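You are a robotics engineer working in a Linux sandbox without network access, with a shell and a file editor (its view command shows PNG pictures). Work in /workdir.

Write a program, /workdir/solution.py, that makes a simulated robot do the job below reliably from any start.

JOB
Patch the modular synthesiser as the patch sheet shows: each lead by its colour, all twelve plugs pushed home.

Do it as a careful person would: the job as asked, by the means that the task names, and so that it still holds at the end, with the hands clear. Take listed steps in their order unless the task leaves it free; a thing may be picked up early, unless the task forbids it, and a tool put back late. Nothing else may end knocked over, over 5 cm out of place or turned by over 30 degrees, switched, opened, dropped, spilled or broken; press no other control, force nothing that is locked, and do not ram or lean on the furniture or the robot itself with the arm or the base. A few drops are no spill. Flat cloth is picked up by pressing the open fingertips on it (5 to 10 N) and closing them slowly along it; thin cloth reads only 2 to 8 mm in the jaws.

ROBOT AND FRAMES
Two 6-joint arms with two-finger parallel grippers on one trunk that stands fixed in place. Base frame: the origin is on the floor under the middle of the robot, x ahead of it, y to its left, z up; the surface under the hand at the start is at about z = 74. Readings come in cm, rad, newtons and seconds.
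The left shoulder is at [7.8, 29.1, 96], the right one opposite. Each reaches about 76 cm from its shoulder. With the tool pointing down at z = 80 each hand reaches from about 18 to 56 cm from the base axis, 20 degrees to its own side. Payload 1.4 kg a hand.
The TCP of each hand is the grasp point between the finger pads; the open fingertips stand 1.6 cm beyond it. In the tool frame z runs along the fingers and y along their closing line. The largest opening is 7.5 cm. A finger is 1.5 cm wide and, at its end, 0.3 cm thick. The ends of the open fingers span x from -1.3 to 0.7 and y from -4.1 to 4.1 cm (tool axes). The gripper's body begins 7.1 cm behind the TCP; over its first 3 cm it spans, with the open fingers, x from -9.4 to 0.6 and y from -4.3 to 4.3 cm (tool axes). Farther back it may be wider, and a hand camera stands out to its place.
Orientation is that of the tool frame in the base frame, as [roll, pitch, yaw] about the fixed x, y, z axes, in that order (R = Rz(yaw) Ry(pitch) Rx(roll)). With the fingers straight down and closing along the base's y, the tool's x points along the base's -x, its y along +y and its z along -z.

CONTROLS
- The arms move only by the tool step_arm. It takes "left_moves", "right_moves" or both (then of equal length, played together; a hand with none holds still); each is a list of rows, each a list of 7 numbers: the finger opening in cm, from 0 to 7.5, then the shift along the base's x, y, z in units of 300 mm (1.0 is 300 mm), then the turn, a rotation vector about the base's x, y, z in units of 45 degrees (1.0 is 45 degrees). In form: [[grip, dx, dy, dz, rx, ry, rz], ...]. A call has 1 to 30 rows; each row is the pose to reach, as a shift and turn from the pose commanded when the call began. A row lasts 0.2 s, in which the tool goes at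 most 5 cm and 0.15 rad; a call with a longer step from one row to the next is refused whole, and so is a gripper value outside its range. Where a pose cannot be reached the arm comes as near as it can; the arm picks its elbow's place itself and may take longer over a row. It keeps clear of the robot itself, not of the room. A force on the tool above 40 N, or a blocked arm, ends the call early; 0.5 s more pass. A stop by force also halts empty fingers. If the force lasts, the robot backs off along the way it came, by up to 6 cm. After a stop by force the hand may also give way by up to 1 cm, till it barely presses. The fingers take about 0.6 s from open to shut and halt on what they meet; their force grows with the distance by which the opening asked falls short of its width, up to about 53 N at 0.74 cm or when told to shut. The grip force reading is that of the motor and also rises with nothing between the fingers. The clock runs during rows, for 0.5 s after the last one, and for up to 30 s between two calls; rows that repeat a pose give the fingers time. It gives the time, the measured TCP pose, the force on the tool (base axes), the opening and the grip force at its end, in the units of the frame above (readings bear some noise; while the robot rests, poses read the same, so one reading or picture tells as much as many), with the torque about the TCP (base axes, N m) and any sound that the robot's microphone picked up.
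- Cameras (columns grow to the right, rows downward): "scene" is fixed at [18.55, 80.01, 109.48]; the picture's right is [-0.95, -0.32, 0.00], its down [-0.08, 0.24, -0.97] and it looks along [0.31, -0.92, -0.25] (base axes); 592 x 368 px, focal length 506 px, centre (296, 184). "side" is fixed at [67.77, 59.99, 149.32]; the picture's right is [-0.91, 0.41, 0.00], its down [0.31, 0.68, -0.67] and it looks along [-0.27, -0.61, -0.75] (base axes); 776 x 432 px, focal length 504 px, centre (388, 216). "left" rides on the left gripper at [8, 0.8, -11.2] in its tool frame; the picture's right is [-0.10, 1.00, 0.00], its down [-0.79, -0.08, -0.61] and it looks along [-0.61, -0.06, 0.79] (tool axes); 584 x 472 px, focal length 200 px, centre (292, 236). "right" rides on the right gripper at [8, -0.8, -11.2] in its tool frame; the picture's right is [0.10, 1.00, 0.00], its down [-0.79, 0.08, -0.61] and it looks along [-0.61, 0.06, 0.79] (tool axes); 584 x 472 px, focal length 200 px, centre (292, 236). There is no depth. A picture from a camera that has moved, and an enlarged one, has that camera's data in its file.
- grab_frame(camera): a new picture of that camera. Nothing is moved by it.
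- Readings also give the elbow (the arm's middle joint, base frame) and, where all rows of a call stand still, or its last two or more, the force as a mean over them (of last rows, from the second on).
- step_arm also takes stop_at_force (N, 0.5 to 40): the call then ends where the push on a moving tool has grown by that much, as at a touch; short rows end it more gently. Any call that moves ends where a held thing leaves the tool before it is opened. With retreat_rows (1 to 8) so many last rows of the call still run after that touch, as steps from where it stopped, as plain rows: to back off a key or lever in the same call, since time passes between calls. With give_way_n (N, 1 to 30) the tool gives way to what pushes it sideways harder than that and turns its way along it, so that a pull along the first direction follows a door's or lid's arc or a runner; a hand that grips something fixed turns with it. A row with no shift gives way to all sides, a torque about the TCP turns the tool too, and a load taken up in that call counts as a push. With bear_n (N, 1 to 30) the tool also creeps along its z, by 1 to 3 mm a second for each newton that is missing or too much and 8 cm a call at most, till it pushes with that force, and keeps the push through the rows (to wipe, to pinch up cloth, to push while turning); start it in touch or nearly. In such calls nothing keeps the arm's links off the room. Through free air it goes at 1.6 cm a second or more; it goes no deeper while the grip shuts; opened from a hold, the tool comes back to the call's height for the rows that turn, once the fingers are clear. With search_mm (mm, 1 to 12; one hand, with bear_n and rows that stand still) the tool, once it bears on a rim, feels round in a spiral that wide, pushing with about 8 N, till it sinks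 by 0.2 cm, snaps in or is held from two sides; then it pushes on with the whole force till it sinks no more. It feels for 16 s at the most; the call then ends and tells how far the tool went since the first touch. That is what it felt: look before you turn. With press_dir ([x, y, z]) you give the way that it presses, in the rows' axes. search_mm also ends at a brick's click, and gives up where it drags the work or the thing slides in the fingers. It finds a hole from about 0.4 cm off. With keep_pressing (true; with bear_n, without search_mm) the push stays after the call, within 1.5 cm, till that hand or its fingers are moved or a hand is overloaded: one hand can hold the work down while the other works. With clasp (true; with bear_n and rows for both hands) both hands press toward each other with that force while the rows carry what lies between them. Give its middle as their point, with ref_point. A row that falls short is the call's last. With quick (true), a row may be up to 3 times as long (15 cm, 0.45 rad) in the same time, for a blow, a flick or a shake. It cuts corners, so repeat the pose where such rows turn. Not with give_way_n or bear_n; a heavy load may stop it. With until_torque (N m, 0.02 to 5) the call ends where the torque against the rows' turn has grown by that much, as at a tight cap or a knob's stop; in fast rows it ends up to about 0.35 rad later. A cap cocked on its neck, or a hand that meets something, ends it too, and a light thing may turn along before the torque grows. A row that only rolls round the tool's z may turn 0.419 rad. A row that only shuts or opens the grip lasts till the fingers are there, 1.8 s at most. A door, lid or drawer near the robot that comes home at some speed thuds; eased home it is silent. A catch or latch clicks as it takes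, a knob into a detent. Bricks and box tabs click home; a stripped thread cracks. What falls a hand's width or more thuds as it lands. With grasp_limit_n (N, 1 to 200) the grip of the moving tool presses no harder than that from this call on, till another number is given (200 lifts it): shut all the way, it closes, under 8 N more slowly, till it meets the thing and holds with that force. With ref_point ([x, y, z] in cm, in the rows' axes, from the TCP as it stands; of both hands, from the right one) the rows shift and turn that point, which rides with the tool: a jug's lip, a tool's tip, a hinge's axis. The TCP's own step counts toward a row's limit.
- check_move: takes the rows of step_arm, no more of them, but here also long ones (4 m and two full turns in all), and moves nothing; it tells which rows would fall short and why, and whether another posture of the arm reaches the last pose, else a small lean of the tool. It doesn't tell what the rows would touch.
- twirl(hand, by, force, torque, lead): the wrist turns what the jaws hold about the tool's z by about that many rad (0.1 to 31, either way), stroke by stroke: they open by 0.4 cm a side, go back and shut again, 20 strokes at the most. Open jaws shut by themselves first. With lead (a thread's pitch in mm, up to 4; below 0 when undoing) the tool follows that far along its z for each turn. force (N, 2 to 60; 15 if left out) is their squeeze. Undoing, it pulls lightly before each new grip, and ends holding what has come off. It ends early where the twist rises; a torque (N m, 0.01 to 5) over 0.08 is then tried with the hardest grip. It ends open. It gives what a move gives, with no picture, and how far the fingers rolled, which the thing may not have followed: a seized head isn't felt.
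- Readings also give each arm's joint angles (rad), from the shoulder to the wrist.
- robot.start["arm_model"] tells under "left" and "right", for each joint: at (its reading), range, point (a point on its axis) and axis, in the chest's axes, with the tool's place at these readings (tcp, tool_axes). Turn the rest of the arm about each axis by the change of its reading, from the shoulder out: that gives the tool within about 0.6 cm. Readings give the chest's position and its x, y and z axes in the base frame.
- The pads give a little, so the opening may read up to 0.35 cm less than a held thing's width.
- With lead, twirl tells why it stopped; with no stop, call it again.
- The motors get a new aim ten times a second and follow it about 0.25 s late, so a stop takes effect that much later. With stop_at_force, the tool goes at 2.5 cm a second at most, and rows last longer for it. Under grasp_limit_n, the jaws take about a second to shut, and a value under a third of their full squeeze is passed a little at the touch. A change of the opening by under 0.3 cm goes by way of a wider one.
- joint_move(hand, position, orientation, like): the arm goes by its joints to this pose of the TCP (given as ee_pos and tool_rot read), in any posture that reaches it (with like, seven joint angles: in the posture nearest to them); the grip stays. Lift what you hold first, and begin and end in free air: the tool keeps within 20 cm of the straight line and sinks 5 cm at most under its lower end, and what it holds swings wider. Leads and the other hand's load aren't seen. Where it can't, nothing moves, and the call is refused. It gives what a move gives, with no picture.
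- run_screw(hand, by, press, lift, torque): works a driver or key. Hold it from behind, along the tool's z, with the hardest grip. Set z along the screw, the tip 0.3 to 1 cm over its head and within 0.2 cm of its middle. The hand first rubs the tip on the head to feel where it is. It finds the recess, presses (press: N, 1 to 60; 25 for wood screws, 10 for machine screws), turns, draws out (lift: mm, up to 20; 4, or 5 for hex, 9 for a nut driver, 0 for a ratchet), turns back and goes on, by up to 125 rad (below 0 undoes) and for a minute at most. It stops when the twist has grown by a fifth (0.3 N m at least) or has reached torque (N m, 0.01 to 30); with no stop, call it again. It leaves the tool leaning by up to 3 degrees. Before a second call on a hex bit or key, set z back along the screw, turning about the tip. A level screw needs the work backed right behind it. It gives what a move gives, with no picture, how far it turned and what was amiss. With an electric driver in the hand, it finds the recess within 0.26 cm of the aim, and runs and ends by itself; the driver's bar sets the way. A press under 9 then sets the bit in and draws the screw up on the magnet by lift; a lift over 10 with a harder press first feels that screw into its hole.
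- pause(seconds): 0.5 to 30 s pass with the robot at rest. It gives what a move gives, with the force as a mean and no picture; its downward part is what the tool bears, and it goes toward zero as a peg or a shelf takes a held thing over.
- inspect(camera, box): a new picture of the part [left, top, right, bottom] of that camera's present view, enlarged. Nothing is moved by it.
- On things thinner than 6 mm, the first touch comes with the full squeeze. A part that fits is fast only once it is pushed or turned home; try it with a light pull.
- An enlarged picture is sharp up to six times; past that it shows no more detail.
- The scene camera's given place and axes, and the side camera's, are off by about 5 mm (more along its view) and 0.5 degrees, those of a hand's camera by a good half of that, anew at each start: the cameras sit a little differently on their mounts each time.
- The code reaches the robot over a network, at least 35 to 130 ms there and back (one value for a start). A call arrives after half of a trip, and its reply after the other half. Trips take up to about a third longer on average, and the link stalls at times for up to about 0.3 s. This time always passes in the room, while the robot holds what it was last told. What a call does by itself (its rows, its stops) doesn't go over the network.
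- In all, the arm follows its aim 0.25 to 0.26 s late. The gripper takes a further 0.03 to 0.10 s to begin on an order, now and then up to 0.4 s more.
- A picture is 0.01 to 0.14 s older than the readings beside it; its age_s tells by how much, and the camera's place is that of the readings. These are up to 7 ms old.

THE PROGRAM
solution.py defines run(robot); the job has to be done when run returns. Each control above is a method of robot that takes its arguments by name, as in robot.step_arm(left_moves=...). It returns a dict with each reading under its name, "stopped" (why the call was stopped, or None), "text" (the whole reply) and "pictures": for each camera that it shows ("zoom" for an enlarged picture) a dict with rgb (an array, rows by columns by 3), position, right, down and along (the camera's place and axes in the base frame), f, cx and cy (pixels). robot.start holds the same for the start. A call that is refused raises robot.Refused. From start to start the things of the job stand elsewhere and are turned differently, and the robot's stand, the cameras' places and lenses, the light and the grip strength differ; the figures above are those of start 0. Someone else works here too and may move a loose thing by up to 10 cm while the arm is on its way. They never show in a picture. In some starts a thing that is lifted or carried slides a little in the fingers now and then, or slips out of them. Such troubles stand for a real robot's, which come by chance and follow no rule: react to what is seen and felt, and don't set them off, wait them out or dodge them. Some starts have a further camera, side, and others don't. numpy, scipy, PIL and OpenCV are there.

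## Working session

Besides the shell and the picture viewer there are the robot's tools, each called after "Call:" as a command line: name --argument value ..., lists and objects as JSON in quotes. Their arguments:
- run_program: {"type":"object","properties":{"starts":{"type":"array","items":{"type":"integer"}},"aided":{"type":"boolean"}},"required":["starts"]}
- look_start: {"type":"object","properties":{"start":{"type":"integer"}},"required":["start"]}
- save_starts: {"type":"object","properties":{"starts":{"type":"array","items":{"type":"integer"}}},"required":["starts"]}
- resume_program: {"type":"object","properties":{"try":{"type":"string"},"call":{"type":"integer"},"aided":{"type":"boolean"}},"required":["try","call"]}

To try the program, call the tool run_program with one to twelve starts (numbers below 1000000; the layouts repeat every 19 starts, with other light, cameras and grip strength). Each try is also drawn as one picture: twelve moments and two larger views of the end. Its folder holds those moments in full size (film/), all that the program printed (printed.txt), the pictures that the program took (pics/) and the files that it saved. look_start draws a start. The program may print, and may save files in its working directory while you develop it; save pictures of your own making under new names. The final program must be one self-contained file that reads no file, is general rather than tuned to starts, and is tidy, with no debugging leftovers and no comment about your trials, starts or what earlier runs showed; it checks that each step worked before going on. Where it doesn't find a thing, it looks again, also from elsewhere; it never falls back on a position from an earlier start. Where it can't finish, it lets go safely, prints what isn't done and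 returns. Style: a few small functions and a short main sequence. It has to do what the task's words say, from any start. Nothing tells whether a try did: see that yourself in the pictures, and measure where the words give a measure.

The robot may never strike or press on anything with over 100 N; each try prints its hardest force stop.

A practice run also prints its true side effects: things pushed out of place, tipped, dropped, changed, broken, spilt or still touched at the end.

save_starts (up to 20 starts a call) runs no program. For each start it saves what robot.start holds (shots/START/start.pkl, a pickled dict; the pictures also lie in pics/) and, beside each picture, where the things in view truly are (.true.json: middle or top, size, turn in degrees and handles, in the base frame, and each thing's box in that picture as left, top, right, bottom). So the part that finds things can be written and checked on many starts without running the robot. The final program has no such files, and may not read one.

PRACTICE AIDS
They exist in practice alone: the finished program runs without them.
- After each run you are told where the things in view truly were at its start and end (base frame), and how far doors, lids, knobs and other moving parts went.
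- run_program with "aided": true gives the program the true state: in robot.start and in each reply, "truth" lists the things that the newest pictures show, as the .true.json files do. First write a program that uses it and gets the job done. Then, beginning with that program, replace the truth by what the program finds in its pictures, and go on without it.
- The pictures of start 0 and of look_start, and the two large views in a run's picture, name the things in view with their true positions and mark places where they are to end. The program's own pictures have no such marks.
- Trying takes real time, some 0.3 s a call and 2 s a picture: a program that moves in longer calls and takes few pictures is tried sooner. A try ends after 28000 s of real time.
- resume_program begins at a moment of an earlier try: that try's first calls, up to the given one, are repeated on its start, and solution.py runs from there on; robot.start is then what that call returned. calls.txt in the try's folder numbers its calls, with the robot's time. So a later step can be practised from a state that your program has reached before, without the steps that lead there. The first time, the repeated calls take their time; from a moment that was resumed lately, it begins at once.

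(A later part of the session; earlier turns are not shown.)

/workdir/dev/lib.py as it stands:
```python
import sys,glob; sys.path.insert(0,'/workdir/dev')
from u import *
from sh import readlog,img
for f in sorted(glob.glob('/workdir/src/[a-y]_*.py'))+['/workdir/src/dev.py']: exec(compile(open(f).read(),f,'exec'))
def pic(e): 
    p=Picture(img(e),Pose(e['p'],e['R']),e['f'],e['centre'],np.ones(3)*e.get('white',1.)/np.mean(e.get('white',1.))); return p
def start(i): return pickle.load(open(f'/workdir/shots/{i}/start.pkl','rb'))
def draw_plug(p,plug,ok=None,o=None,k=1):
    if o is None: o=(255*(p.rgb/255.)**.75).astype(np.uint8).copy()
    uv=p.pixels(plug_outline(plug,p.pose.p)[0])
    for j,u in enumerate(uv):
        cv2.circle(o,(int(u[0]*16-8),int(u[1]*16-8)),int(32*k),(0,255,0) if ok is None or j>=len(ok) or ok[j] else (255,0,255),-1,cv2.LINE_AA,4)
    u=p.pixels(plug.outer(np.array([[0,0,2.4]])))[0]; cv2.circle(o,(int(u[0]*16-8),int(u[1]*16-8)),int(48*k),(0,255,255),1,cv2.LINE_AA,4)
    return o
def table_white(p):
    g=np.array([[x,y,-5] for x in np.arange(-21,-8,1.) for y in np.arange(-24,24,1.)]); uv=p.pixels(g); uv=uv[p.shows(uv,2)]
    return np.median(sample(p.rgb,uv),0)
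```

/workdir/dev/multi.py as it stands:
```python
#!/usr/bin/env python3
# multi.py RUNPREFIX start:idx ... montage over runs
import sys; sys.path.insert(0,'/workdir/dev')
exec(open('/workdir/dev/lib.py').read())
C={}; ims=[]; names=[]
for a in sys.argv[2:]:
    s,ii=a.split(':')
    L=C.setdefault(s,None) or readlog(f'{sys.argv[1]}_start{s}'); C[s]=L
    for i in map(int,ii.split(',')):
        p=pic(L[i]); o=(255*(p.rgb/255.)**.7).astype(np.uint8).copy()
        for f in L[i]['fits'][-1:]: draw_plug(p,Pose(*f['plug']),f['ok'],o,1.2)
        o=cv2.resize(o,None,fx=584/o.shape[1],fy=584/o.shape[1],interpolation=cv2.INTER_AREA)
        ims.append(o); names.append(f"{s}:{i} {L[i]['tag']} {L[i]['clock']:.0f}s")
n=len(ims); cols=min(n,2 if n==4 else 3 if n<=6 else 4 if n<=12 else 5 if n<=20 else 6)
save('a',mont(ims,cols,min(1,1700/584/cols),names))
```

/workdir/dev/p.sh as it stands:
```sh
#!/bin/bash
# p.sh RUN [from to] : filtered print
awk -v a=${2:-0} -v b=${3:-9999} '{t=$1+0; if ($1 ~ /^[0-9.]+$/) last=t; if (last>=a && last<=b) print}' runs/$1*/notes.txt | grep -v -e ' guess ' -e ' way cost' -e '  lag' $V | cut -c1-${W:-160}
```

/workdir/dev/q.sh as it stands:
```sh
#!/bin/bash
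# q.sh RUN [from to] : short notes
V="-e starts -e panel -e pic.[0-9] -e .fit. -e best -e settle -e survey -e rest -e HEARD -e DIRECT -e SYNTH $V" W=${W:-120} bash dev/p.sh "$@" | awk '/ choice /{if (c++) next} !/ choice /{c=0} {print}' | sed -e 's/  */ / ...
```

```bash
cd /workdir; V="-e short -e way -e guess -e place -e lying -e closeview -e CYCLE -e pushed -e lean -e held" bash dev/q.sh 020_start97 0 620 | cut -c1-130
```

```text
 7.4 ===== fetch orange 0
 16.4 found orange [12.9 -10.1 -4.4] [0.07 -1. -0.]
 16.4 found orange [11.07 16.27 -4.4] [-0.07 1. -0.]
 16.4 choice 4.0 l phi-43 tilt0 skew0 e0.60 aside-0.02 gap0.80 fault0.00 m4.6 None [12.9 -10.1 -4.4]
 23.8 UNLOCATED
 28.3 close orange [12.91 -9.85 -4.4] [-0.06 1. -0.]
 28.3 choice 4.0 l phi126 tilt0 skew5 e0.60 aside-0.05 gap1.17 fault0.00 m4.6 None [12.91 -9.85 -4.4]
 31.5 close orange [12.84 -10.22 -4.4] [0.07 -1. -0.]
 31.5 choice 4.2 l phi-53 tilt0 skew0 e0.59 aside-0.00 gap1.33 fault0.00 m4.8 None [12.84 -10.22 -4.4]
 33.7 close orange [12.87 -10.14 -4.4] [0.07 -1. 0.02]
 38.8 width 1.03 [0.02 -0.02 0.21]
 61.1 ===== fetch orange 0
 65.0 found orange [-10.16 18.57 -4.4] [-0.1 0.99 -0.]
 65.0 found orange [-19.08 -5.88 -4.4] [-0.33 -0.94 0.]
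 65.0 ===== fetch green 0
 74.1 found green [15.75 -8.77 -4.4] [0.07 -1. -0.] | err [0.07 0.05 0.] tilt 90/90
 74.1 found green [13.78 19.54 -4.4] [-0.06 1. -0.] | err [-0.13 0.06 0.] tilt 90/90
 74.1 choice 4.1 l phi-97 tilt0 skew2 e0.58 aside0.01 gap1.90 fault0.00 m4.7 None [13.78 19.54 -4.4]
 80.2 close green [13.76 19.61 -4.4] [-0.06 1. -0.] | err [-0.15 0.13 0.] tilt 90/90
 85.3 width 1.1 [-0.15 -0.3 0.13]
 109.0 ===== fetch green 0
 112.7 found green [-10.91 8.63 -4.4] [-0.12 0.99 -0.] | err [-0.01 -0.02 0.] tilt 90/90
 112.7 found green [-15.38 -19.19 -4.4] [-0.1 -0.99 0.] | err [0.02 -0.13 0.] tilt 90/90
 112.7 ===== plug_in orange 0
 115.5 found orange [-10.28 18.56 -4.4] [-0.13 0.99 -0.]
 115.5 found orange [-19.18 -5.89 -4.39] [-0.34 -0.94 -0.]
 115.5 choice 6.3 l phi59 tilt0 skew0 e0.61 aside-0.01 gap0.80 fault0.00 m6.2 AMP IN [-19.18 -5.89 -4.39]
 120.6 close orange [-19.22 -5.89 -4.37] [-0.35 -0.94 -0.]
 127.0 width 1.05 [-0.37 -0.11 0.05]
 133.8 in hand orange [-0.41 -15.6 4.94] [0.08 -0. -1.]
 135.3 from side orange [-0.16 -15.79 3.52] [-0.04 0. -1.]
 145.8 STOP  5 (left hand): blocked
 149.9 SEATED AMP IN orange [0. -15.75 1.] [-0. 0. -1.]
 149.9 ===== plug_in orange 1
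 153.3 found orange [-6.34 -10.53 -3.67] [-0.25 -0.59 -0.76]
 153.3 choice 2.8 l phi68 tilt-37 skew0 e0.60 aside-0.40 gap0.61 fault0.00 m1.6 FILTER OUT [-6.34 -10.53 -3.67]
 158.2 UNLOCATED
 162.7 close orange [-6.68 -10.38 -3.02] [-0.26 -0.56 -0.79]
 167.4 width 1.01 [0.46 -0.45 0.98]
 171.7 in hand orange [-0.12 -12.09 7.62] [-0.09 -0.03 -1.]
 173.5 from side orange [0.83 -12.19 3.65] [0.08 -0.01 -1.]
 207.3 in hand orange [-0.09 -12.25 7.65] [0.01 0.07 -1.]
 209.9 from side orange [1.36 -11.89 6.73] [-0.02 0.07 -1.]
 209.9 PRINT orange: the plug has turned in the jaws
 213.5 ===== plug_in orange 1
 218.4 found orange [-13.13 -11.69 9.] [-0.09 0.19 -0.98]
 218.4 choice 7.4 l phi48 tilt0 skew0 e0.75 aside-0.00 gap12.34 fault0.00 m6.4 FILTER OUT [-13.13 -11.69 9.]
 223.4 PRINT orange: the orange plug isn't where it was seen
 227.5 ===== plug_in orange 1
 232.9 found orange [-9.82 -10.76 -4.36] [-0.74 -0.67 0.]
 232.9 choice -2.2 l phi116 tilt0 skew0 e0.61 aside0.02 gap1.22 fault0.00 m4.8 None [-9.82 -10.76 -4.36]
 237.2 close orange [-9.58 -10.77 -3.86] [-0.13 -0.21 -0.97]
 237.2 choice 8.2 l phi44 tilt-2 skew0 e0.75 aside0.04 gap1.52 fault0.00 m6.5 FILTER OUT [-9.58 -10.77 -3.86]
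 240.2 close orange [-9.78 -10.72 -3.74] [-0.62 -0.58 -0.53]
 240.2 choice 5.5 l phi68 tilt-17 skew0 e0.60 aside0.21 gap0.70 fault0.00 m5.4 FILTER OUT [-9.78 -10.72 -3.74]
 243.9 close orange [-9.8 -10.75 -3.8] [-0.66 -0.6 -0.45]
 249.2 width 1.06 [-0.12 0.31 -0.22]
 254.0 in hand orange [-0.3 -11.96 5.6] [0.06 0.02 -1.]
 255.8 from side orange [-0.12 -12.19 3.48] [-0.13 0.01 -0.99]
 265.6 STOP  5 (left hand): blocked
 269.9 SEATED FILTER OUT orange [0. -12.25 1.] [-0. 0. -1.]
 269.9 AGAIN FILTER OUT l phi50 tilt0 skew0 e0.75 aside-0.00 gap2.10 fault0.00 m5.8
 277.8 width 1.09 [0.1 0.07 0.03]
 280.8 STOP  9 (left hand): blocked
 284.9 ===== plug_in red 0
 289.6 found red [-20.85 -18.3 -4.4] [0.08 -1. -0.] | err [-0. -0.15 0.] tilt 90/90
 289.6 found red [-22.79 8.06 -4.4] [-0.07 1. -0.] | err [-0.16 -0.11 0.] tilt 90/90
 289.6 choice 7.4 l phi58 tilt0 skew0 e0.59 aside0.01 gap0.78 fault0.00 m6.2 SEQ PITCH [-22.79 8.06 -4.4]
 295.1 close red [-22.8 8.08 -4.32] [-0.08 1. -0.] | err [-0.17 -0.1 0.08] tilt 90/90
 300.3 width 1.08 [0.14 0.04 -0.07]
 307.1 in hand red [-0.28 15.54 5.06] [-0.01 -0. -1.] | err [-0.13 -0.04 0.06] tilt 0/3
 308.9 from side red [0.13 15.82 3.5] [-0.03 -0.01 -1.] | err [-0.13 0.06 0.] tilt 2/2
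 318.4 STOP  5 (left hand): blocked
 322.5 SEATED SEQ PITCH red [0. 15.75 1.] [-0. -0. -1.] | err [-0.12 0.01 0.] tilt 0/1
 322.5 ===== plug_in red 1
 326.9 found red [-10.83 5.26 -3.38] [-0.75 -0.2 -0.63] | err [-0.08 -0.07 0.12] tilt 51/55
 326.9 choice 6.4 l phi52 tilt0 skew0 e0.75 aside0.01 gap0.70 fault0.00 m6.4 OSC PITCH [-10.83 5.26 -3.38]
 330.8 close red [-10.79 5.25 -3.52] [-0.64 -0.17 -0.75] | err [-0.04 -0.08 -0.02] tilt 42/55
 336.3 width 1.07 [-0.18 0.21 -0.03]
 340.6 in hand red [-0.07 12. 5.3] [-0.13 -0.01 -0.99] | err [-0.01 -0.04 -0.] tilt 7/14
 343.1 from side red [-0.08 12.2 3.43] [-0.15 0.02 -0.99] | err [-0.14 -0.14 0.03] tilt 9/7
 353.0 STOP  5 (left hand): blocked
 357.1 SEATED OSC PITCH red [0. 12.25 1.] [-0. 0. -1.] | err [-0.07 0.05 0.] tilt 0/1
 357.1 ===== plug_in yellow 0
 361.1 found yellow [-17.11 -14.51 -4.4] [-0.04 -1. -0.] | err [0.02 -0.15 0.] tilt 90/90
 361.1 found yellow [-19.12 17.64 -4.26] [-0.08 1. -0.02] | err [-0.05 -0.19 0.14] tilt 89/90
 361.1 choice 7.4 l phi57 tilt0 skew0 e0.74 aside-0.01 gap0.74 fault0.00 m6.2 SEQ GATE [-19.12 17.64 -4.26]
 367.1 close yellow [-19.16 17.74 -4.31] [-0.08 1. -0.] | err [-0.09 -0.08 0.09] tilt 90/90
 372.3 width 1.03 [0.31 0.07 -0.15]
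 379.4 in hand yellow [-3.09 17.49 5.25] [-0.02 -0.01 -1.] | err [-0.06 0.03 0.05] tilt 2/1
 380.9 from side yellow [-3.55 17.58 3.44] [0.01 0.01 -1.] | err [-0.07 -0.12 0.04] tilt 1/0
 395.1 SEATED SEQ GATE yellow [-3.4 17.5 1.] [0. 0. -1.] | err [-0.15 -0.01 0.] tilt 0/0
 395.1 ===== plug_in yellow 1
 399.3 found yellow [-12.23 4.31 -4.01] [-0.93 0.03 -0.38] | err [0.01 -0.07 -0.11] tilt 68/65
 399.3 choice 6.3 l phi67 tilt0 skew0 e0.73 aside-0.01 gap0.70 fault0.00 m6.1 ENV GATE [-12.23 4.31 -4.01]
 402.9 close yellow [-12.28 4.35 -3.9] [-0.93 0.03 -0.37] | err [-0.03 -0.04 0.] tilt 68/65
 407.1 width 1.09 [-0.15 0.06 -0.04]
 412.8 in hand yellow [0.2 4.93 6.35] [0.08 -0.01 -1.] | err [0.01 0.02 0.05] tilt 5/5
 414.6 from side yellow [-0.36 5.48 3.26] [-0.03 0.01 -1.] | err [-0.09 0.03 -0.04] tilt 2/1
 424.2 STOP  5 (left hand): blocked
 428.3 SEATED ENV GATE yellow [0. 5.25 1.] [-0. 0. -1.] | err [-0.1 -0. 0.] tilt 0/1
 428.3 ===== plug_in blue 0
 435.4 found blue [-13.74 -16.84 -4.4] [0.01 -1. -0.] | err [0.04 -0.07 0.] tilt 90/90
 435.4 found blue [-16.21 19.31 -4.4] [-0.17 0.99 -0.] | err [-0.08 -0.05 0.] tilt 90/90
 435.4 choice 5.8 l phi63 tilt0 skew0 e0.60 aside-0.00 gap1.00 fault0.00 m4.6 OSC PULSE [-16.21 19.31 -4.4]
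 440.7 close blue [-16.22 19.34 -4.31] [-0.17 0.99 0.] | err [-0.1 -0.02 0.09] tilt 90/90
 445.9 width 1.03 [0.01 0.1 0.02]
 452.1 in hand blue [0.15 8.71 5.32] [0. 0. -1.] | err [-0.07 -0.02 0.02] tilt 0/1
 454.4 from side blue [0.02 8.78 3.4] [-0.26 -0.01 -0.96] | err [0.09 -0.08 -0.] tilt 15/2
 467.6 SEATED OSC PULSE blue [0.19 8.77 0.99] [-0.08 -0.01 -1.] | err [0.04 -0.03 -0.51] tilt 5/1
 467.6 AGAIN OSC PULSE l phi68 tilt0 skew0 e0.75 aside0.01 gap1.06 fault0.00 m3.2
 470.4 UNLOCATED
 478.0 width 1.07 [-0.11 -0.04 -0.05]
 481.0 STOP  9 (left hand): blocked
 485.1 ===== plug_in blue 1
 493.4 found blue [-11.95 -14.23 -4.4] [-0.38 -0.92 -0.] | err [0.08 -0.06 0.] tilt 90/90
 493.4 choice 2.5 l phi-75 tilt0 skew0 e0.59 aside-0.01 gap2.13 fault0.00 m4.6 None [-11.95 -14.23 -4.4]
 501.6 close blue [-12.01 -14.28 -4.4] [-0.38 -0.93 -0.] | err [0.03 -0.11 0.] tilt 90/90
 506.7 width 1.05 [-0.26 -0.03 -0.19]
 513.9 ===== plug_in blue 1
 517.5 found blue [-7.28 -17.11 -4.4] [0.25 -0.97 -0.04] | err [0.03 -0.13 0.] tilt 88/90
 517.5 choice 2.5 NECK l phi-42 tilt1 skew-3 e0.64 aside0.02 gap0.72 fault0.00 m3.9 None [-7.28 -17.11 -4.4]
 523.7 close blue [-7.34 -17.09 -4.39] [0.23 -0.97 0.01] | err [-0.02 -0.11 0.01] tilt 89/90
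 529.0 width 0.33 [0.32 -0.18 0.07]
 538.5 ===== plug_in blue 1
 543.4 found blue [-4.05 -12.34 0.62] [0.6 -0.8 0.] | err [0.11 -0.17 -0.28] tilt 90/105
 543.4 choice 4.1 l phi-59 tilt0 skew0 e0.61 aside-0.00 gap1.38 fault0.00 m4.7 None [-4.05 -12.34 0.62]
 549.1 close blue [-3.98 -12.5 0.6] [0.57 -0.77 0.29] | err [0.18 -0.33 -0.3] tilt 73/105
 549.1 choice 3.4 l phi-36 tilt0 skew0 e0.45 aside0.01 gap0.78 fault0.00 m4.0 None [-3.98 -12.5 0.6]
 554.0 UNLOCATED
 557.6 PRINT blue: the blue plug isn't where it was seen
 557.6 ===== plug_in blue 1
 562.3 found blue [-3.92 -12.52 0.56] [0.62 -0.78 0.] | err [0.24 -0.35 -0.34] tilt 90/105
 562.3 choice 4.1 l phi-46 tilt0 skew0 e0.54 aside0.03 gap1.60 fault0.00 m4.4 None [-3.92 -12.52 0.56]
 568.8 close blue [-3.99 -12.45 0.72] [0.57 -0.77 0.28] | err [0.17 -0.28 -0.18] tilt 74/105
 568.8 choice 3.7 l phi-46 tilt0 skew-1 e0.58 aside0.03 gap1.11 fault0.00 m4.6 None [-3.99 -12.45 0.72]
 572.4 close blue [-4.15 -12.17 0.75] [-0.56 0.78 -0.26] | err [0.01 -0. -0.15] tilt 75/105
 572.4 choice 1.8 l phi138 tilt0 skew0 e0.65 aside0.00 gap1.03 fault0.00 m4.9 None [-4.15 -12.17 0.75]
 576.6 PRINT blue: the blue plug isn't where it was seen
 582.8 ===== plug_in blue 1
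 587.8 found blue [-3.73 -12.69 0.25] [0.57 -0.78 0.24] | err [0.43 -0.52 -0.65] tilt 76/105
 587.8 choice 0.0 l phi-35 tilt0 skew0 e0.13 aside-0.01 gap0.82 fault0.00 m2.5 None [-3.73 -12.69 0.25]
 594.1 UNLOCATED
 598.5 PRINT blue: the blue plug isn't where it was seen
 598.5 ===== plug_in blue 1
 603.9 found blue [-3.93 -12.74 0.33] [0.56 -0.74 0.37] | err [0.23 -0.57 -0.57] tilt 68/105
 603.9 choice 0.8 NECK l phi-52 tilt5 skew-28 e0.23 aside-0.40 gap0.78 fault0.00 m0.6 None [-3.93 -12.74 0.33]
 610.1 UNLOCATED
 615.4 close blue [-3.52 -12.39 0.83] [-0.76 0.62 -0.22] | err [0.06 0.02 -0.07] tilt 77/105
 615.4 choice 4.5 l phi125 tilt1 skew1 e0.75 aside-0.00 gap1.46 fault0.00 m4.8 None [-3.52 -12.39 0.83]
 619.2 close blue [-3.58 -12.43 0.63] [-0.71 0.62 -0.33] | err [-0.01 -0.01 -0.27] tilt 71/105
```

View /workdir/runs/020_start97/film.png

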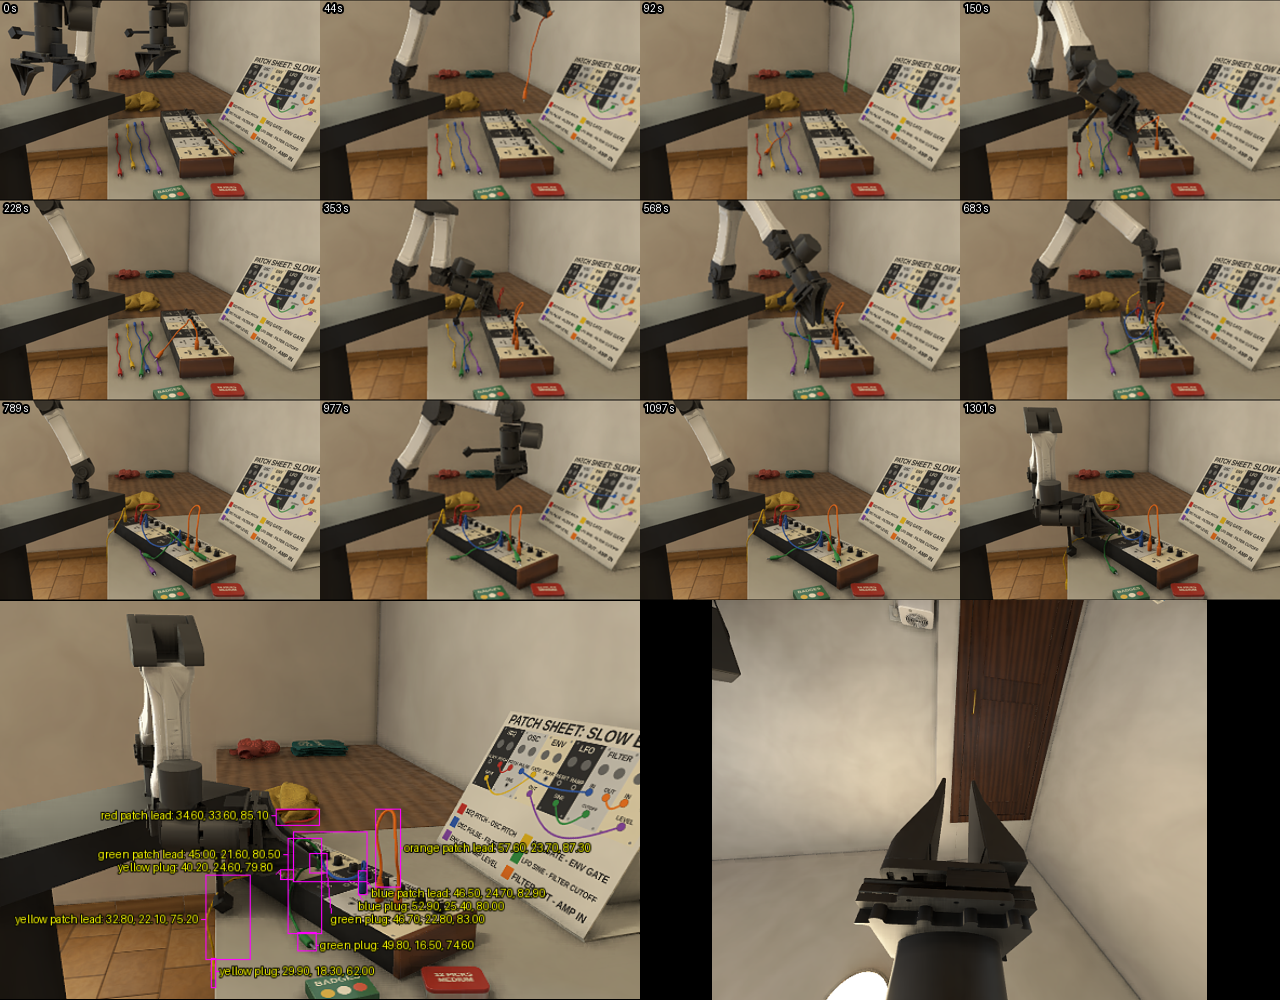

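```bash
cd /workdir && V="-e short -e guess -e lying -e closeview -e CYCLE -e pushed -e lean -e held" bash dev/q.sh 020_start97 619 800 | cut -c1-130; grep -E "lag|ASTRAY|way cost" runs/020_start97/notes.txt | awk '$1>680 && $1<790' | cut -c1-130 | head -50;  grep -E "pic " runs/020_start97/notes.txt | awk '$1>670 && $1<790 {printf "%s:%s%s ",$1,$3,($5=="real"?"":$5)}'
```

```text
 619.2 close blue [-3.58 -12.43 0.63] [-0.71 0.62 -0.33] | err [-0.01 -0.01 -0.27] tilt 71/105
 625.1 width 1.06 [-0.13 0.01 -0.05]
 626.6 place [-18.77 -7. -4.4] [-0.77 -0.64 0.] -3.8
 635.8 ===== plug_in blue 1
 638.7 found blue [-18.08 -6.78 -4.35] [1. -0.04 0.] | err [-0.04 -0.01 0.05] tilt 90/90
 638.7 choice 7.1 l phi58 tilt0 skew0 e0.62 aside-0.01 gap0.74 fault0.00 m6.0 FILTER IN [-18.08 -6.78 -4.35]
 646.8 close blue [-18.05 -6.79 -4.4] [1. -0.04 -0.] | err [-0.01 -0.02 0.] tilt 90/90
 653.0 width 1.06 [-0.04 0.15 -0.31]
 662.8 in hand blue [-0.38 -8.72 5.01] [-0.17 0.03 -0.99] | err [-0.03 0.02 0.01] tilt 10/15
 664.6 from side blue [-0.01 -8.91 3.59] [0. -0. -1.] | err [-0.17 -0.14 -0.01] tilt 0/6
 674.4 STOP  6 (left hand): blocked
 678.5 SEATED FILTER IN blue [0. -8.75 1.] [0. -0. -1.] | err [-0.02 0.03 -0.5] tilt 0/1
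 678.5 AGAIN FILTER IN l phi46 tilt0 skew0 e0.75 aside-0.00 gap1.49 fault0.00 m5.5
 690.1 width 1.11 [0.05 -0.28 0.19]
 697.2 ===== plug_in green 0
 702.1 UNLOCATED
 704.2 UNLOCATED
 718.6 found green [-1.03 -19.84 0.47] [-0.11 -0.83 -0.55] | err [0.35 -0.86 -1.03] tilt 57/54
 718.6 place [-18. -9. -4.4] [-0.14 -0.99 -0.] -10.3
 718.6 place [-18. -11. -4.4] [-0.14 -0.99 -0.] -23.5
 718.6 place [-18. -9. -4.4] [-0.14 -0.99 -0.] 0.5
 718.6 place [-18. -9. -4.4] [-0.14 -0.99 -0.] 0.2
 718.6 choice 0.5 r phi57 tilt-5 skew-50 e0.59 aside-0.39 gap0.65 fault0.00 m2.5 None [-1.03 -19.84 0.47]
 737.6 UNLOCATED
 741.9 close green [-1.46 -19.03 1.36] [-0.07 -0.81 -0.58] | err [-0.08 -0.04 -0.14] tilt 55/54
 746.2 width 0.01 [-0.11 -0.12 -0.06]
 749.4 PRINT green: the jaws didn't close on the plug alone
 749.4 ===== plug_in green 0
 761.6 found green [-6.59 -1.74 -4.37] [0.17 0.99 0.] | err [0.02 -0.02 -0.17] tilt 90/78
 761.6 found green [0.4 -19.42 1.02] [-0.04 -0.86 -0.52] | err [0.48 -0.39 -0.58] tilt 59/53
 761.6 place [-11. 9. -4.4] [0. 1. 0.] 4.4
 761.6 place [-11. 9. -4.4] [0. 1. 0.] 4.4
 761.6 place [-18. -11. -4.4] [-0.14 -0.99 -0.] -18.5
 761.6 place [-18. -11. -4.4] [-0.14 -0.99 -0.] -7.0
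 761.6 place [-18. -9. -4.4] [-0.14 -0.99 -0.] 1.2
 761.6 place [-15. 7. -4.4] [-0.14 0.99 0.] 1.0
 761.6 place [-18. 13. -4.4] [-0.14 0.99 0.] 1.1
 761.6 place [-18. 13. -4.4] [-0.14 0.99 0.] 1.1
 761.6 choice 2.0 l phi68 tilt18 skew0 e0.38 aside0.40 gap0.35 fault0.00 m2.0 LFO SINE [-6.59 -1.74 -4.37]
 772.6 close green [-6.62 -1.73 -4.4] [0.15 0.99 0.] | err [-0.01 -0.02 -0.2] tilt 90/78
 780.6 width 0.0 [-0.17 0.21 -0.51]
 783.0 PRINT green: the jaws didn't close on the plug alone
 788.8 ===== plug_in green 0
 793.9 found green [-5.35 -2.32 -4.4] [-0.07 1. -0.06] | err [0.82 -1.41 -0.1] tilt 87/84
 793.9 PRINT green: the green plug can't be gripped where it lies
 793.9 ===== plug_in green 0
 798.9 found green [-5.99 -1.1 -4.4] [0.19 0.82 -0.54] | err [0.17 -0.19 -0.1] tilt 57/84
 798.9 place [-11. 17. -4.4] [0. 1. 0.] -16.1
 798.9 place [-11. 15. -4.4] [0. 1. 0.] -7.3
 798.9 place [-15. -11. -4.4] [0. -1. -0.] -27.2
 798.9 place [-18. -9. -4.4] [-0.14 -0.99 -0.] 1.0
 798.9 choice 0.9 NECK r phi79 tilt22 skew28 e0.60 aside0.40 gap1.06 fault0.00 m1.3 None [-5.99 -1.1 -4.4]
 683.5   lag [ 1.9  1.4 -2.2  1.8 -2.8  1.2] [-1.0, 0.2, -0.1]
 684.3   lag [ 1.9  1.4 -2.2  1.8 -2.8  1.2] [-0.8, -1.3, 0.0]
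 686.0   lag [-0.9  1.  -0.3 -2.6 -0.9 -1.2] [-0.7, 0.1, 0.5]
 688.1   lag [-1.6  1.   0.8 -2.9 -0.5 -0.1] [-0.3, 1.3, 1.6]
 689.1   lag [-1.4  0.9  0.7 -3.  -2.4  0.3] [-2.9, 0.4, 1.0]
 690.1   lag [-1.3  0.8  1.3 -2.9 -1.3  0.3] [-2.4, -0.5, 0.7]
 692.2   lag [-0.  10.8  9.1 19.1 30.1 -0.9] [-0.4, 0.1, 23.4]
 693.5   lag [ 0.6  0.6  2.5 -0.1  1.9  0.7] [-0.4, 1.0, 2.5]
 697.2 way cost 1.7 (1.7) [-5.  0.  7.] [0. 0. 0.]
 701.3   lag [-2.2 -0.4  1.8  0.9  2.7 -3.3] [1.5, -0.7, -0.5]
 702.1   lag [-2.2 -0.4  1.8  0.9  2.7 -3.3] [0.8, -0.1, -0.3]
 702.1 way cost 0.2 (0.2) [0. 0. 0.] [0. 0. 0.]
 704.2 way cost 1.8 (1.8) [0. 0. 0.] [0. 0. 0.]
 707.7   lag [ 2.7 -0.9 -0.6 -0.9 -2.2 -0. ] [-0.9, 0.5, 0.3]
 710.4   lag [ 5.7 -0.7  0.5 -1.5 -5.   0.1] [-1.4, -0.3, -0.5]
 711.2   lag [ 5.6 -0.8  0.6 -1.6 -5.   0.1] [-0.2, 0.1, -0.4]
 711.2 way cost 2.0 (2.0) [0. 0. 0.] [0. 0. 0.]
 718.6 way cost 2.0 (2.0) [0. 0. 0.] [0. 0. 0.]
 727.6 way cost 3.8 (3.8) [0. 0. 0.] [-10.   0.   3.]
 730.8   lag [ 1.2 -0.1  3.  -3.4  1.3 -2. ] [-0.5, -0.8, 1.1]
 734.0 way cost 0.6 (0.6) [0. 0. 0.] [0. 0. 0.]
 737.6   lag [-0.1  0.8  1.7 -2.6 -0.2  1. ] [-0.9, 0.3, 0.4]
 737.6 way cost 0.5 (0.5) [0. 0. 0.] [0. 0. 0.]
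 739.5 way cost 0.5 (0.5) [0. 0. 0.] [0. 0. 0.]
 744.8   lag [ 1.3  0.9 -1.2  2.6 -0.9  0.4] [-2.1, -2.4, 0.8]
 748.6   lag [-1.2 -1.9  1.9 -3.9  0.4 -0.9] [1.5, 2.0, -0.5]
 749.4   lag [-1.2 -1.9  1.8 -3.9  0.4 -0.9] [1.1, 1.7, -0.7]
 749.4 way cost 4.0 (4.0) [-5.  0.  7.] [0. 0. 0.]
 756.8 way cost 2.1 (2.1) [0. 0. 0.] [0. 0. 3.]
 761.6 way cost 0.7 (0.7) [-5.  0.  0.] [0. 0. 0.]
 775.7   lag [-1.  -1.   2.7 -2.4 -0.6 -0.5] [0.7, 0.4, 0.4]
 776.5   lag [-1.  -1.   2.8 -2.4 -0.6 -0.5] [-0.6, -0.8, 0.0]
 779.6   lag [ 2.2  2.2  1.1 -8.7 -1.1  0.4] [-2.6, -1.0, 6.3]
 780.6   lag [ 2.2  2.2  1.6 -8.8 -3.8  0.4] [-0.4, -0.4, 4.8]
 781.6   lag [ 2.1  1.9  1.8 -8.9 -0.7  0.2] [-2.0, -0.8, 5.4]
 783.0 way cost 3.1 (3.1) [-5.  0. 12.] [0. 0. 0.]
 788.8 way cost 2.0 (2.0) [0. 0. 3.] [0. 0. 0.]
678.5:191left 684.3:192 690.1:193took 702.1:194 704.2:195 711.2:196 711.2:197 718.6:198 718.6:199 718.6:200 718.6:201 734.0:202 737.6:203 739.5:204 741.9:205 746.2:206took 749.4:207trouble 761.6:208 761.6:209 761.6:210 772.6:211 772.6:212 780.6:213took 783.0:214trouble 788.8:215 
```

```bash
cd /workdir && python3 dev/multi.py 020 97:191,192,193,194,195,197; grep -E "SYNTH" runs/020_start97/notes.txt;  awk '$1>677 && $1<703' runs/020_start97/notes.txt | cut -c1-150 | grep -v -e guess
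```

```text
   7.4 SYNTH [47.   37.99 79.  ] 41.281754256746424
 711.2 SYNTH [44.13 28.49 79.  ] 69.33644342716582
 981.3 SYNTH [44.6  28.15 79.  ] 71.41387850414172
 677.7   lag [-0.6 -1.4  0.6 -4.9  2.4 -0. ] [2.1, 0.2, -1.8]
 677.7   rest [  3.92  -7.08  -3.52 -38.18  11.2    6.37]
 678.5   lag [-0.7 -1.4  0.7 -5.4  2.5  0.1] [0.3, -0.6, -1.2]
 678.5    short [  3.26  -6.66  -2.8  -41.4   12.39   7.03] slack [ 6.18 12.66  8.27  8.4   8.26  5.89]
 678.5 pic 191 side left real 1208
 678.5 SEATED FILTER IN blue [ 0.   -8.75  1.  ] [ 0. -0. -1.] | err [-0.02  0.03 -0.5 ] tilt 0/1
 678.5 AGAIN FILTER IN l phi46 tilt0 skew0 e0.75 aside-0.00 gap1.49 fault0.00 m5.5
 678.5 closeview 1.0
 678.5 way cost 1.7 (1.7) [0. 0. 7.] [-5.  0.  7.]
 683.5   lag [ 1.9  1.4 -2.2  1.8 -2.8  1.2] [-1.0, 0.2, -0.1]
 683.5   rest [  3.34   5.73 -11.44  19.35 -14.02   1.87]
 684.3   lag [ 1.9  1.4 -2.2  1.8 -2.8  1.2] [-0.8, -1.3, 0.0]
 684.3    short [  3.34   5.73 -11.44  19.35 -14.02   1.87] slack [ 6.68 13.26  8.87  7.8   8.86  6.17]
 684.3 pic 192 left  real 1221
 684.3 panel 126 321 79 160 doubt 1.7 [ 0.01 -0.05  0.02] [-0.13 -0.04 -0.05]
 686.0   lag [-0.9  1.  -0.3 -2.6 -0.9 -1.2] [-0.7, 0.1, 0.5]
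 686.0    short [  2.33   0.35 -11.23  -7.51   1.87  -1.95] slack [ 6.33 13.32  8.27  8.4   8.58  6.46]
 686.0 settle 0 [ 0.55 -0.14  0.28] [-0.35 -0.91  0.24]
 687.0    short [-3.5  -3.26  2.95 -2.61 -4.99  6.03] slack [ 5.81 12.83  7.83  8.79  7.98  5.86]
 687.0 settle 1 [-0.12 -0.21  0.12] [-0.37 -0.28 -0.51]
 688.1   lag [-1.6  1.   0.8 -2.9 -0.5 -0.1] [-0.3, 1.3, 1.6]
 688.1    short [ -2.08   0.31  -0.86  -8.53 -12.25   5.01] slack [ 6.12 12.87  7.7   9.39  7.38  5.26]
 688.1 settle 0 [ 0.03 -0.34  0.16] [-0.88 -0.36 -0.51]
 689.1   lag [-1.4  0.9  0.7 -3.  -2.4  0.3] [-2.9, 0.4, 1.0]
 689.1    short [ -0.77  -0.43  -1.07  -8.7  -11.98  -3.06] slack [ 6.24 12.81  7.54  9.6   7.98  4.8 ]
 689.1 settle 1 [ 0.06 -0.29  0.2 ] [-0.83 -0.09 -0.11]
 690.1   lag [-1.3  0.8  1.3 -2.9 -1.3  0.3] [-2.4, -0.5, 0.7]
 690.1 width 1.11 [ 0.05 -0.28  0.19]
 690.1 pic 193 side took real 1249
 692.2 HEARD snap
 692.2   lag [-0.  10.8  9.1 19.1 30.1 -0.9] [-0.4, 0.1, 23.4]
 692.2   pushed [-0.28  0.64 -0.59] [-0.4, 0.1, 23.4] 1
 693.5   lag [ 0.6  0.6  2.5 -0.1  1.9  0.7] [-0.4, 1.0, 2.5]
 696.4   rest [ 5.2  -1.43 11.03 -2.56 14.15 -9.61]
 697.2    short [ 5.2  -1.75 10.71 -1.91 14.15 -9.61] slack [ 6.84 13.07  6.94  9.31  7.38  4.2 ]
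 697.2 ===== plug_in green 0
 697.2 survey left [-16.   0.  26.] ['10.2', '7.1'] [-15.15   1.45  26.68]
 697.2 way cost 1.7 (1.7) [-5.  0.  7.] [0. 0. 0.]
 701.3 HEARD pop, thud
 701.3   lag [-2.2 -0.4  1.8  0.9  2.7 -3.3] [1.5, -0.7, -0.5]
 701.3   rest [ -4.25   7.71   9.31  -4.08  14.42 -25.54]
 702.1 HEARD thud
 702.1   lag [-2.2 -0.4  1.8  0.9  2.7 -3.3] [0.8, -0.1, -0.3]
 702.1    short [ -4.07   8.01   8.98  -4.12  14.45 -25.34] slack [ 7.44 12.47  7.54  8.71  7.98  3.6 ]
 702.1 pic 194 left  real 1299
 702.1 panel 24 446 7 181 doubt 1.9 [-0.47  0.29 -0.7 ] [ 0.46 -0.08  0.23]
 702.1 UNLOCATED
 702.1 survey left [-12.8   0.   26. ] ['10.1', '7.4'] [-10.13  -0.52  28.33]
 702.1 way cost 0.2 (0.2) [0. 0. 0.] [0. 0. 0.]
```

View /workdir/view/a.png

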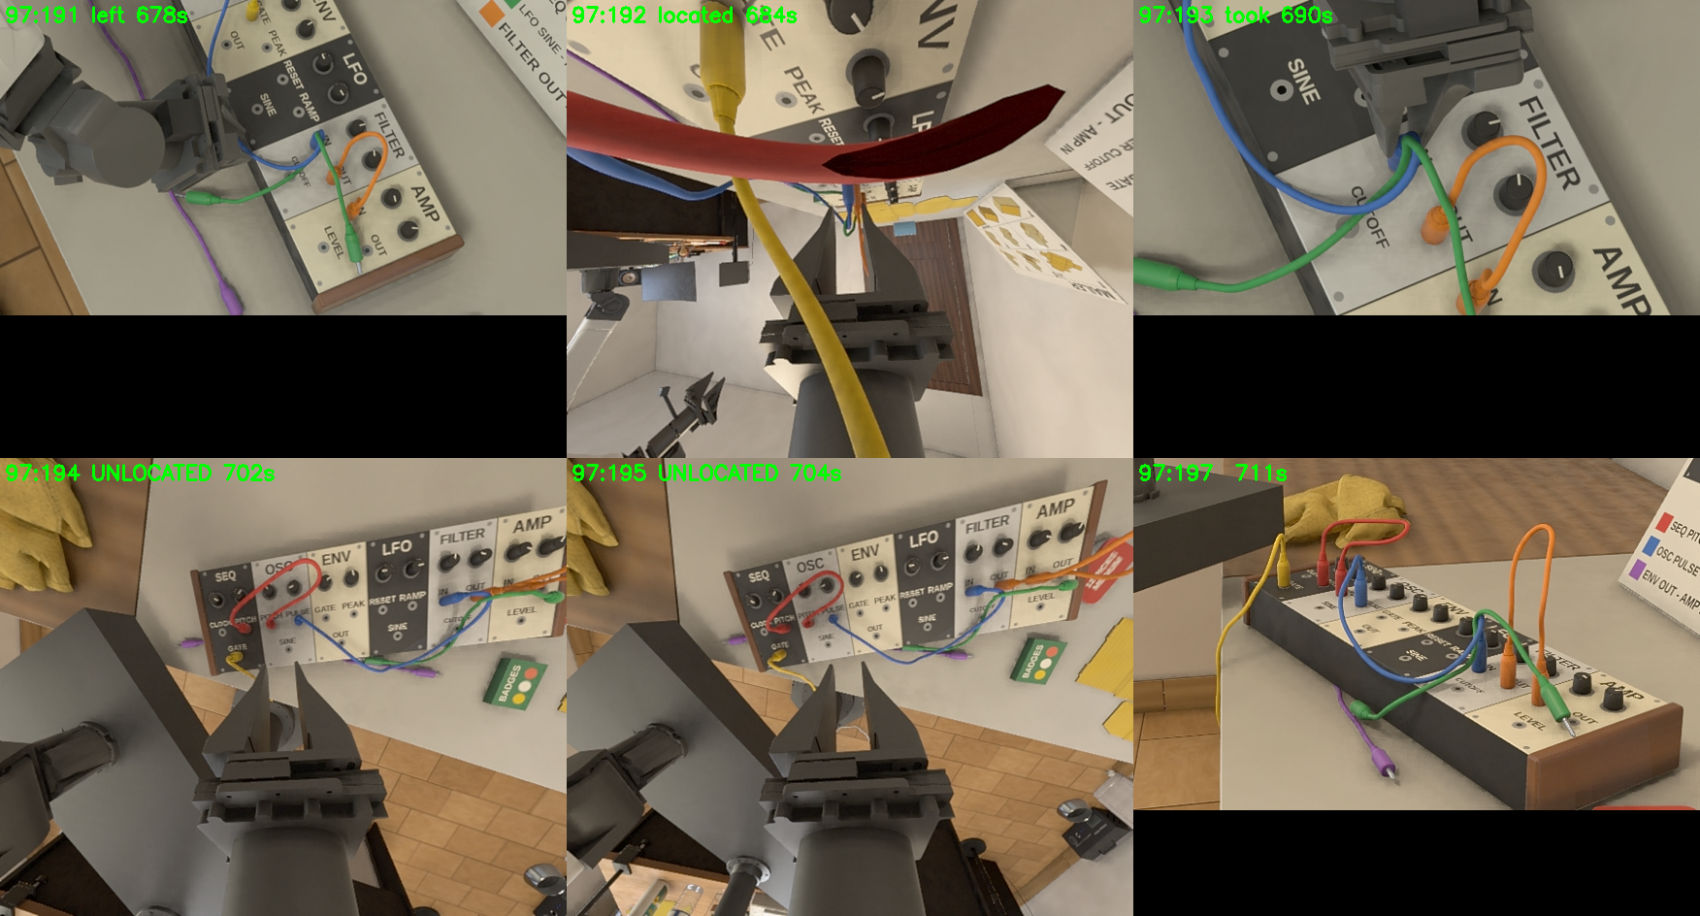

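```bash
cd /workdir && for d in runs/020_*; do echo "${d: -3} $(awk '/===== fetch green/{a=""} /===== plug_in orange 0/{if(!k){laid=a;k=1}} /===== plug_in green 0/{if(!m){a="";m=1}} /===== plug_in green 1/{if(!n){b=a;n=1}} /found green/{s=$0; sub(/.*found green /,"",s); sub(/\] \[.*/,"]",s); gsub(/ +/," ",s); a=a s} END{print laid, " -> ", b}' $d/notes.txt | cut -c1-170)"; done; grep -h "HEARD" runs/020_*/notes.txt | awk '{$1="";print}' | sort | uniq -c; grep -H -E "HEARD.*(pop|thud)" runs/020_*/notes.txt | cut -c10-80; grep -c AGAIN runs/020_*/notes.txt | tr '\n' ' '
```

```text
100 [-10.74 -21.13 -4.4 ][-12.19 7.6 -4.4 ]  ->  [-10.43 -21.74 -4.4 ][-11.79 7.1 -4.4 ]
101 [-10.6 -23.87 -4.4 ][-12.76 4.39 -4.35]  ->  [ -9.28 -24.07 -4.4 ][-10.87 3.84 -4.4 ]
102 [-12.11 -9.79 -4.4 ][-11.64 19.08 -4.4 ]  ->  [-12.42 -9.86 -4.4 ][-11.88 18.42 -4.4 ]
103 [-13.67 3.8 -4.34][-10.93 -25.01 -4.4 ]  ->  [-12.04 -24.78 -4.4 ][-14.48 3.69 -4.4 ]
104 [-7.96 4.04 -4.4 ][ -9.95 -25.07 -4.4 ]  ->  [ -9.68 -24.69 -4.4 ][-7.81 4.02 -4.4 ][-11.09 -23.68 -4.4 ][-13.58 4.63 -4.4 ]
105 [-10.68 -23.06 -4.4 ][-12.45 5.14 -4.39]  ->  [-10.73 -23.1 -4.4 ][-12.38 5.19 -4.4 ]
106 [-10.67 -23.52 -4.4 ][-11.78 5.39 -4.4 ]  ->  [-10.91 -23.13 -4.4 ][-11.87 5.3 -4.36]
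t95 [-15.04 -13.99 -4.4 ][-11.12 13.95 -4.25]  ->  [-11.37 -11.99 -4.4 ][-6.54 11.58 -3.62][ -8.49 -18.03 -4.4 ][-11.36 8.47 -4.4 ]
t96 [-10.48 23.05 -4.4 ][-11.02 -5.82 -4.4 ]  ->  [-10.18 22.67 -4.4 ][-11.56 -5.91 -4.4 ]
t97 [-10.91 8.63 -4.4 ][-15.38 -19.19 -4.4 ]  ->  
t98 [-11.99 9.21 -4.4 ][-11.7 -18.96 -4.4 ]  ->  [-11.75 -18.9 -4.4 ][-10.08 8.92 -4.38]
t99 [-10.84 8.57 -4.37][-11.3 -19.48 -4.4 ]  ->  [-10.85 8.44 -4.4 ][-11.23 -19.65 -4.4 ]
      1  HEARD pop
      1  HEARD pop, thud
    140  HEARD snap
      1  HEARD thud
      1  HEARD thud, thud
start97/notes.txt: 701.3 HEARD pop, thud
start97/notes.txt: 702.1 HEARD thud
start97/notes.txt: 934.6 HEARD thud, thud
start97/notes.txt:1128.9 HEARD pop
runs/020_start100/notes.txt:0 runs/020_start101/notes.txt:0 runs/020_start102/notes.txt:1 runs/020_start103/notes.txt:0 runs/020_start104/notes.txt:0 runs/020_start105/notes.txt:1 runs/020_start106/notes.txt:2 runs/020_start95/notes.txt:1 runs/020_start96/notes.txt:1 runs/020_start97/notes.txt:4 runs/020_start98/notes.txt:1 runs/020_start99/notes.txt:2 
```

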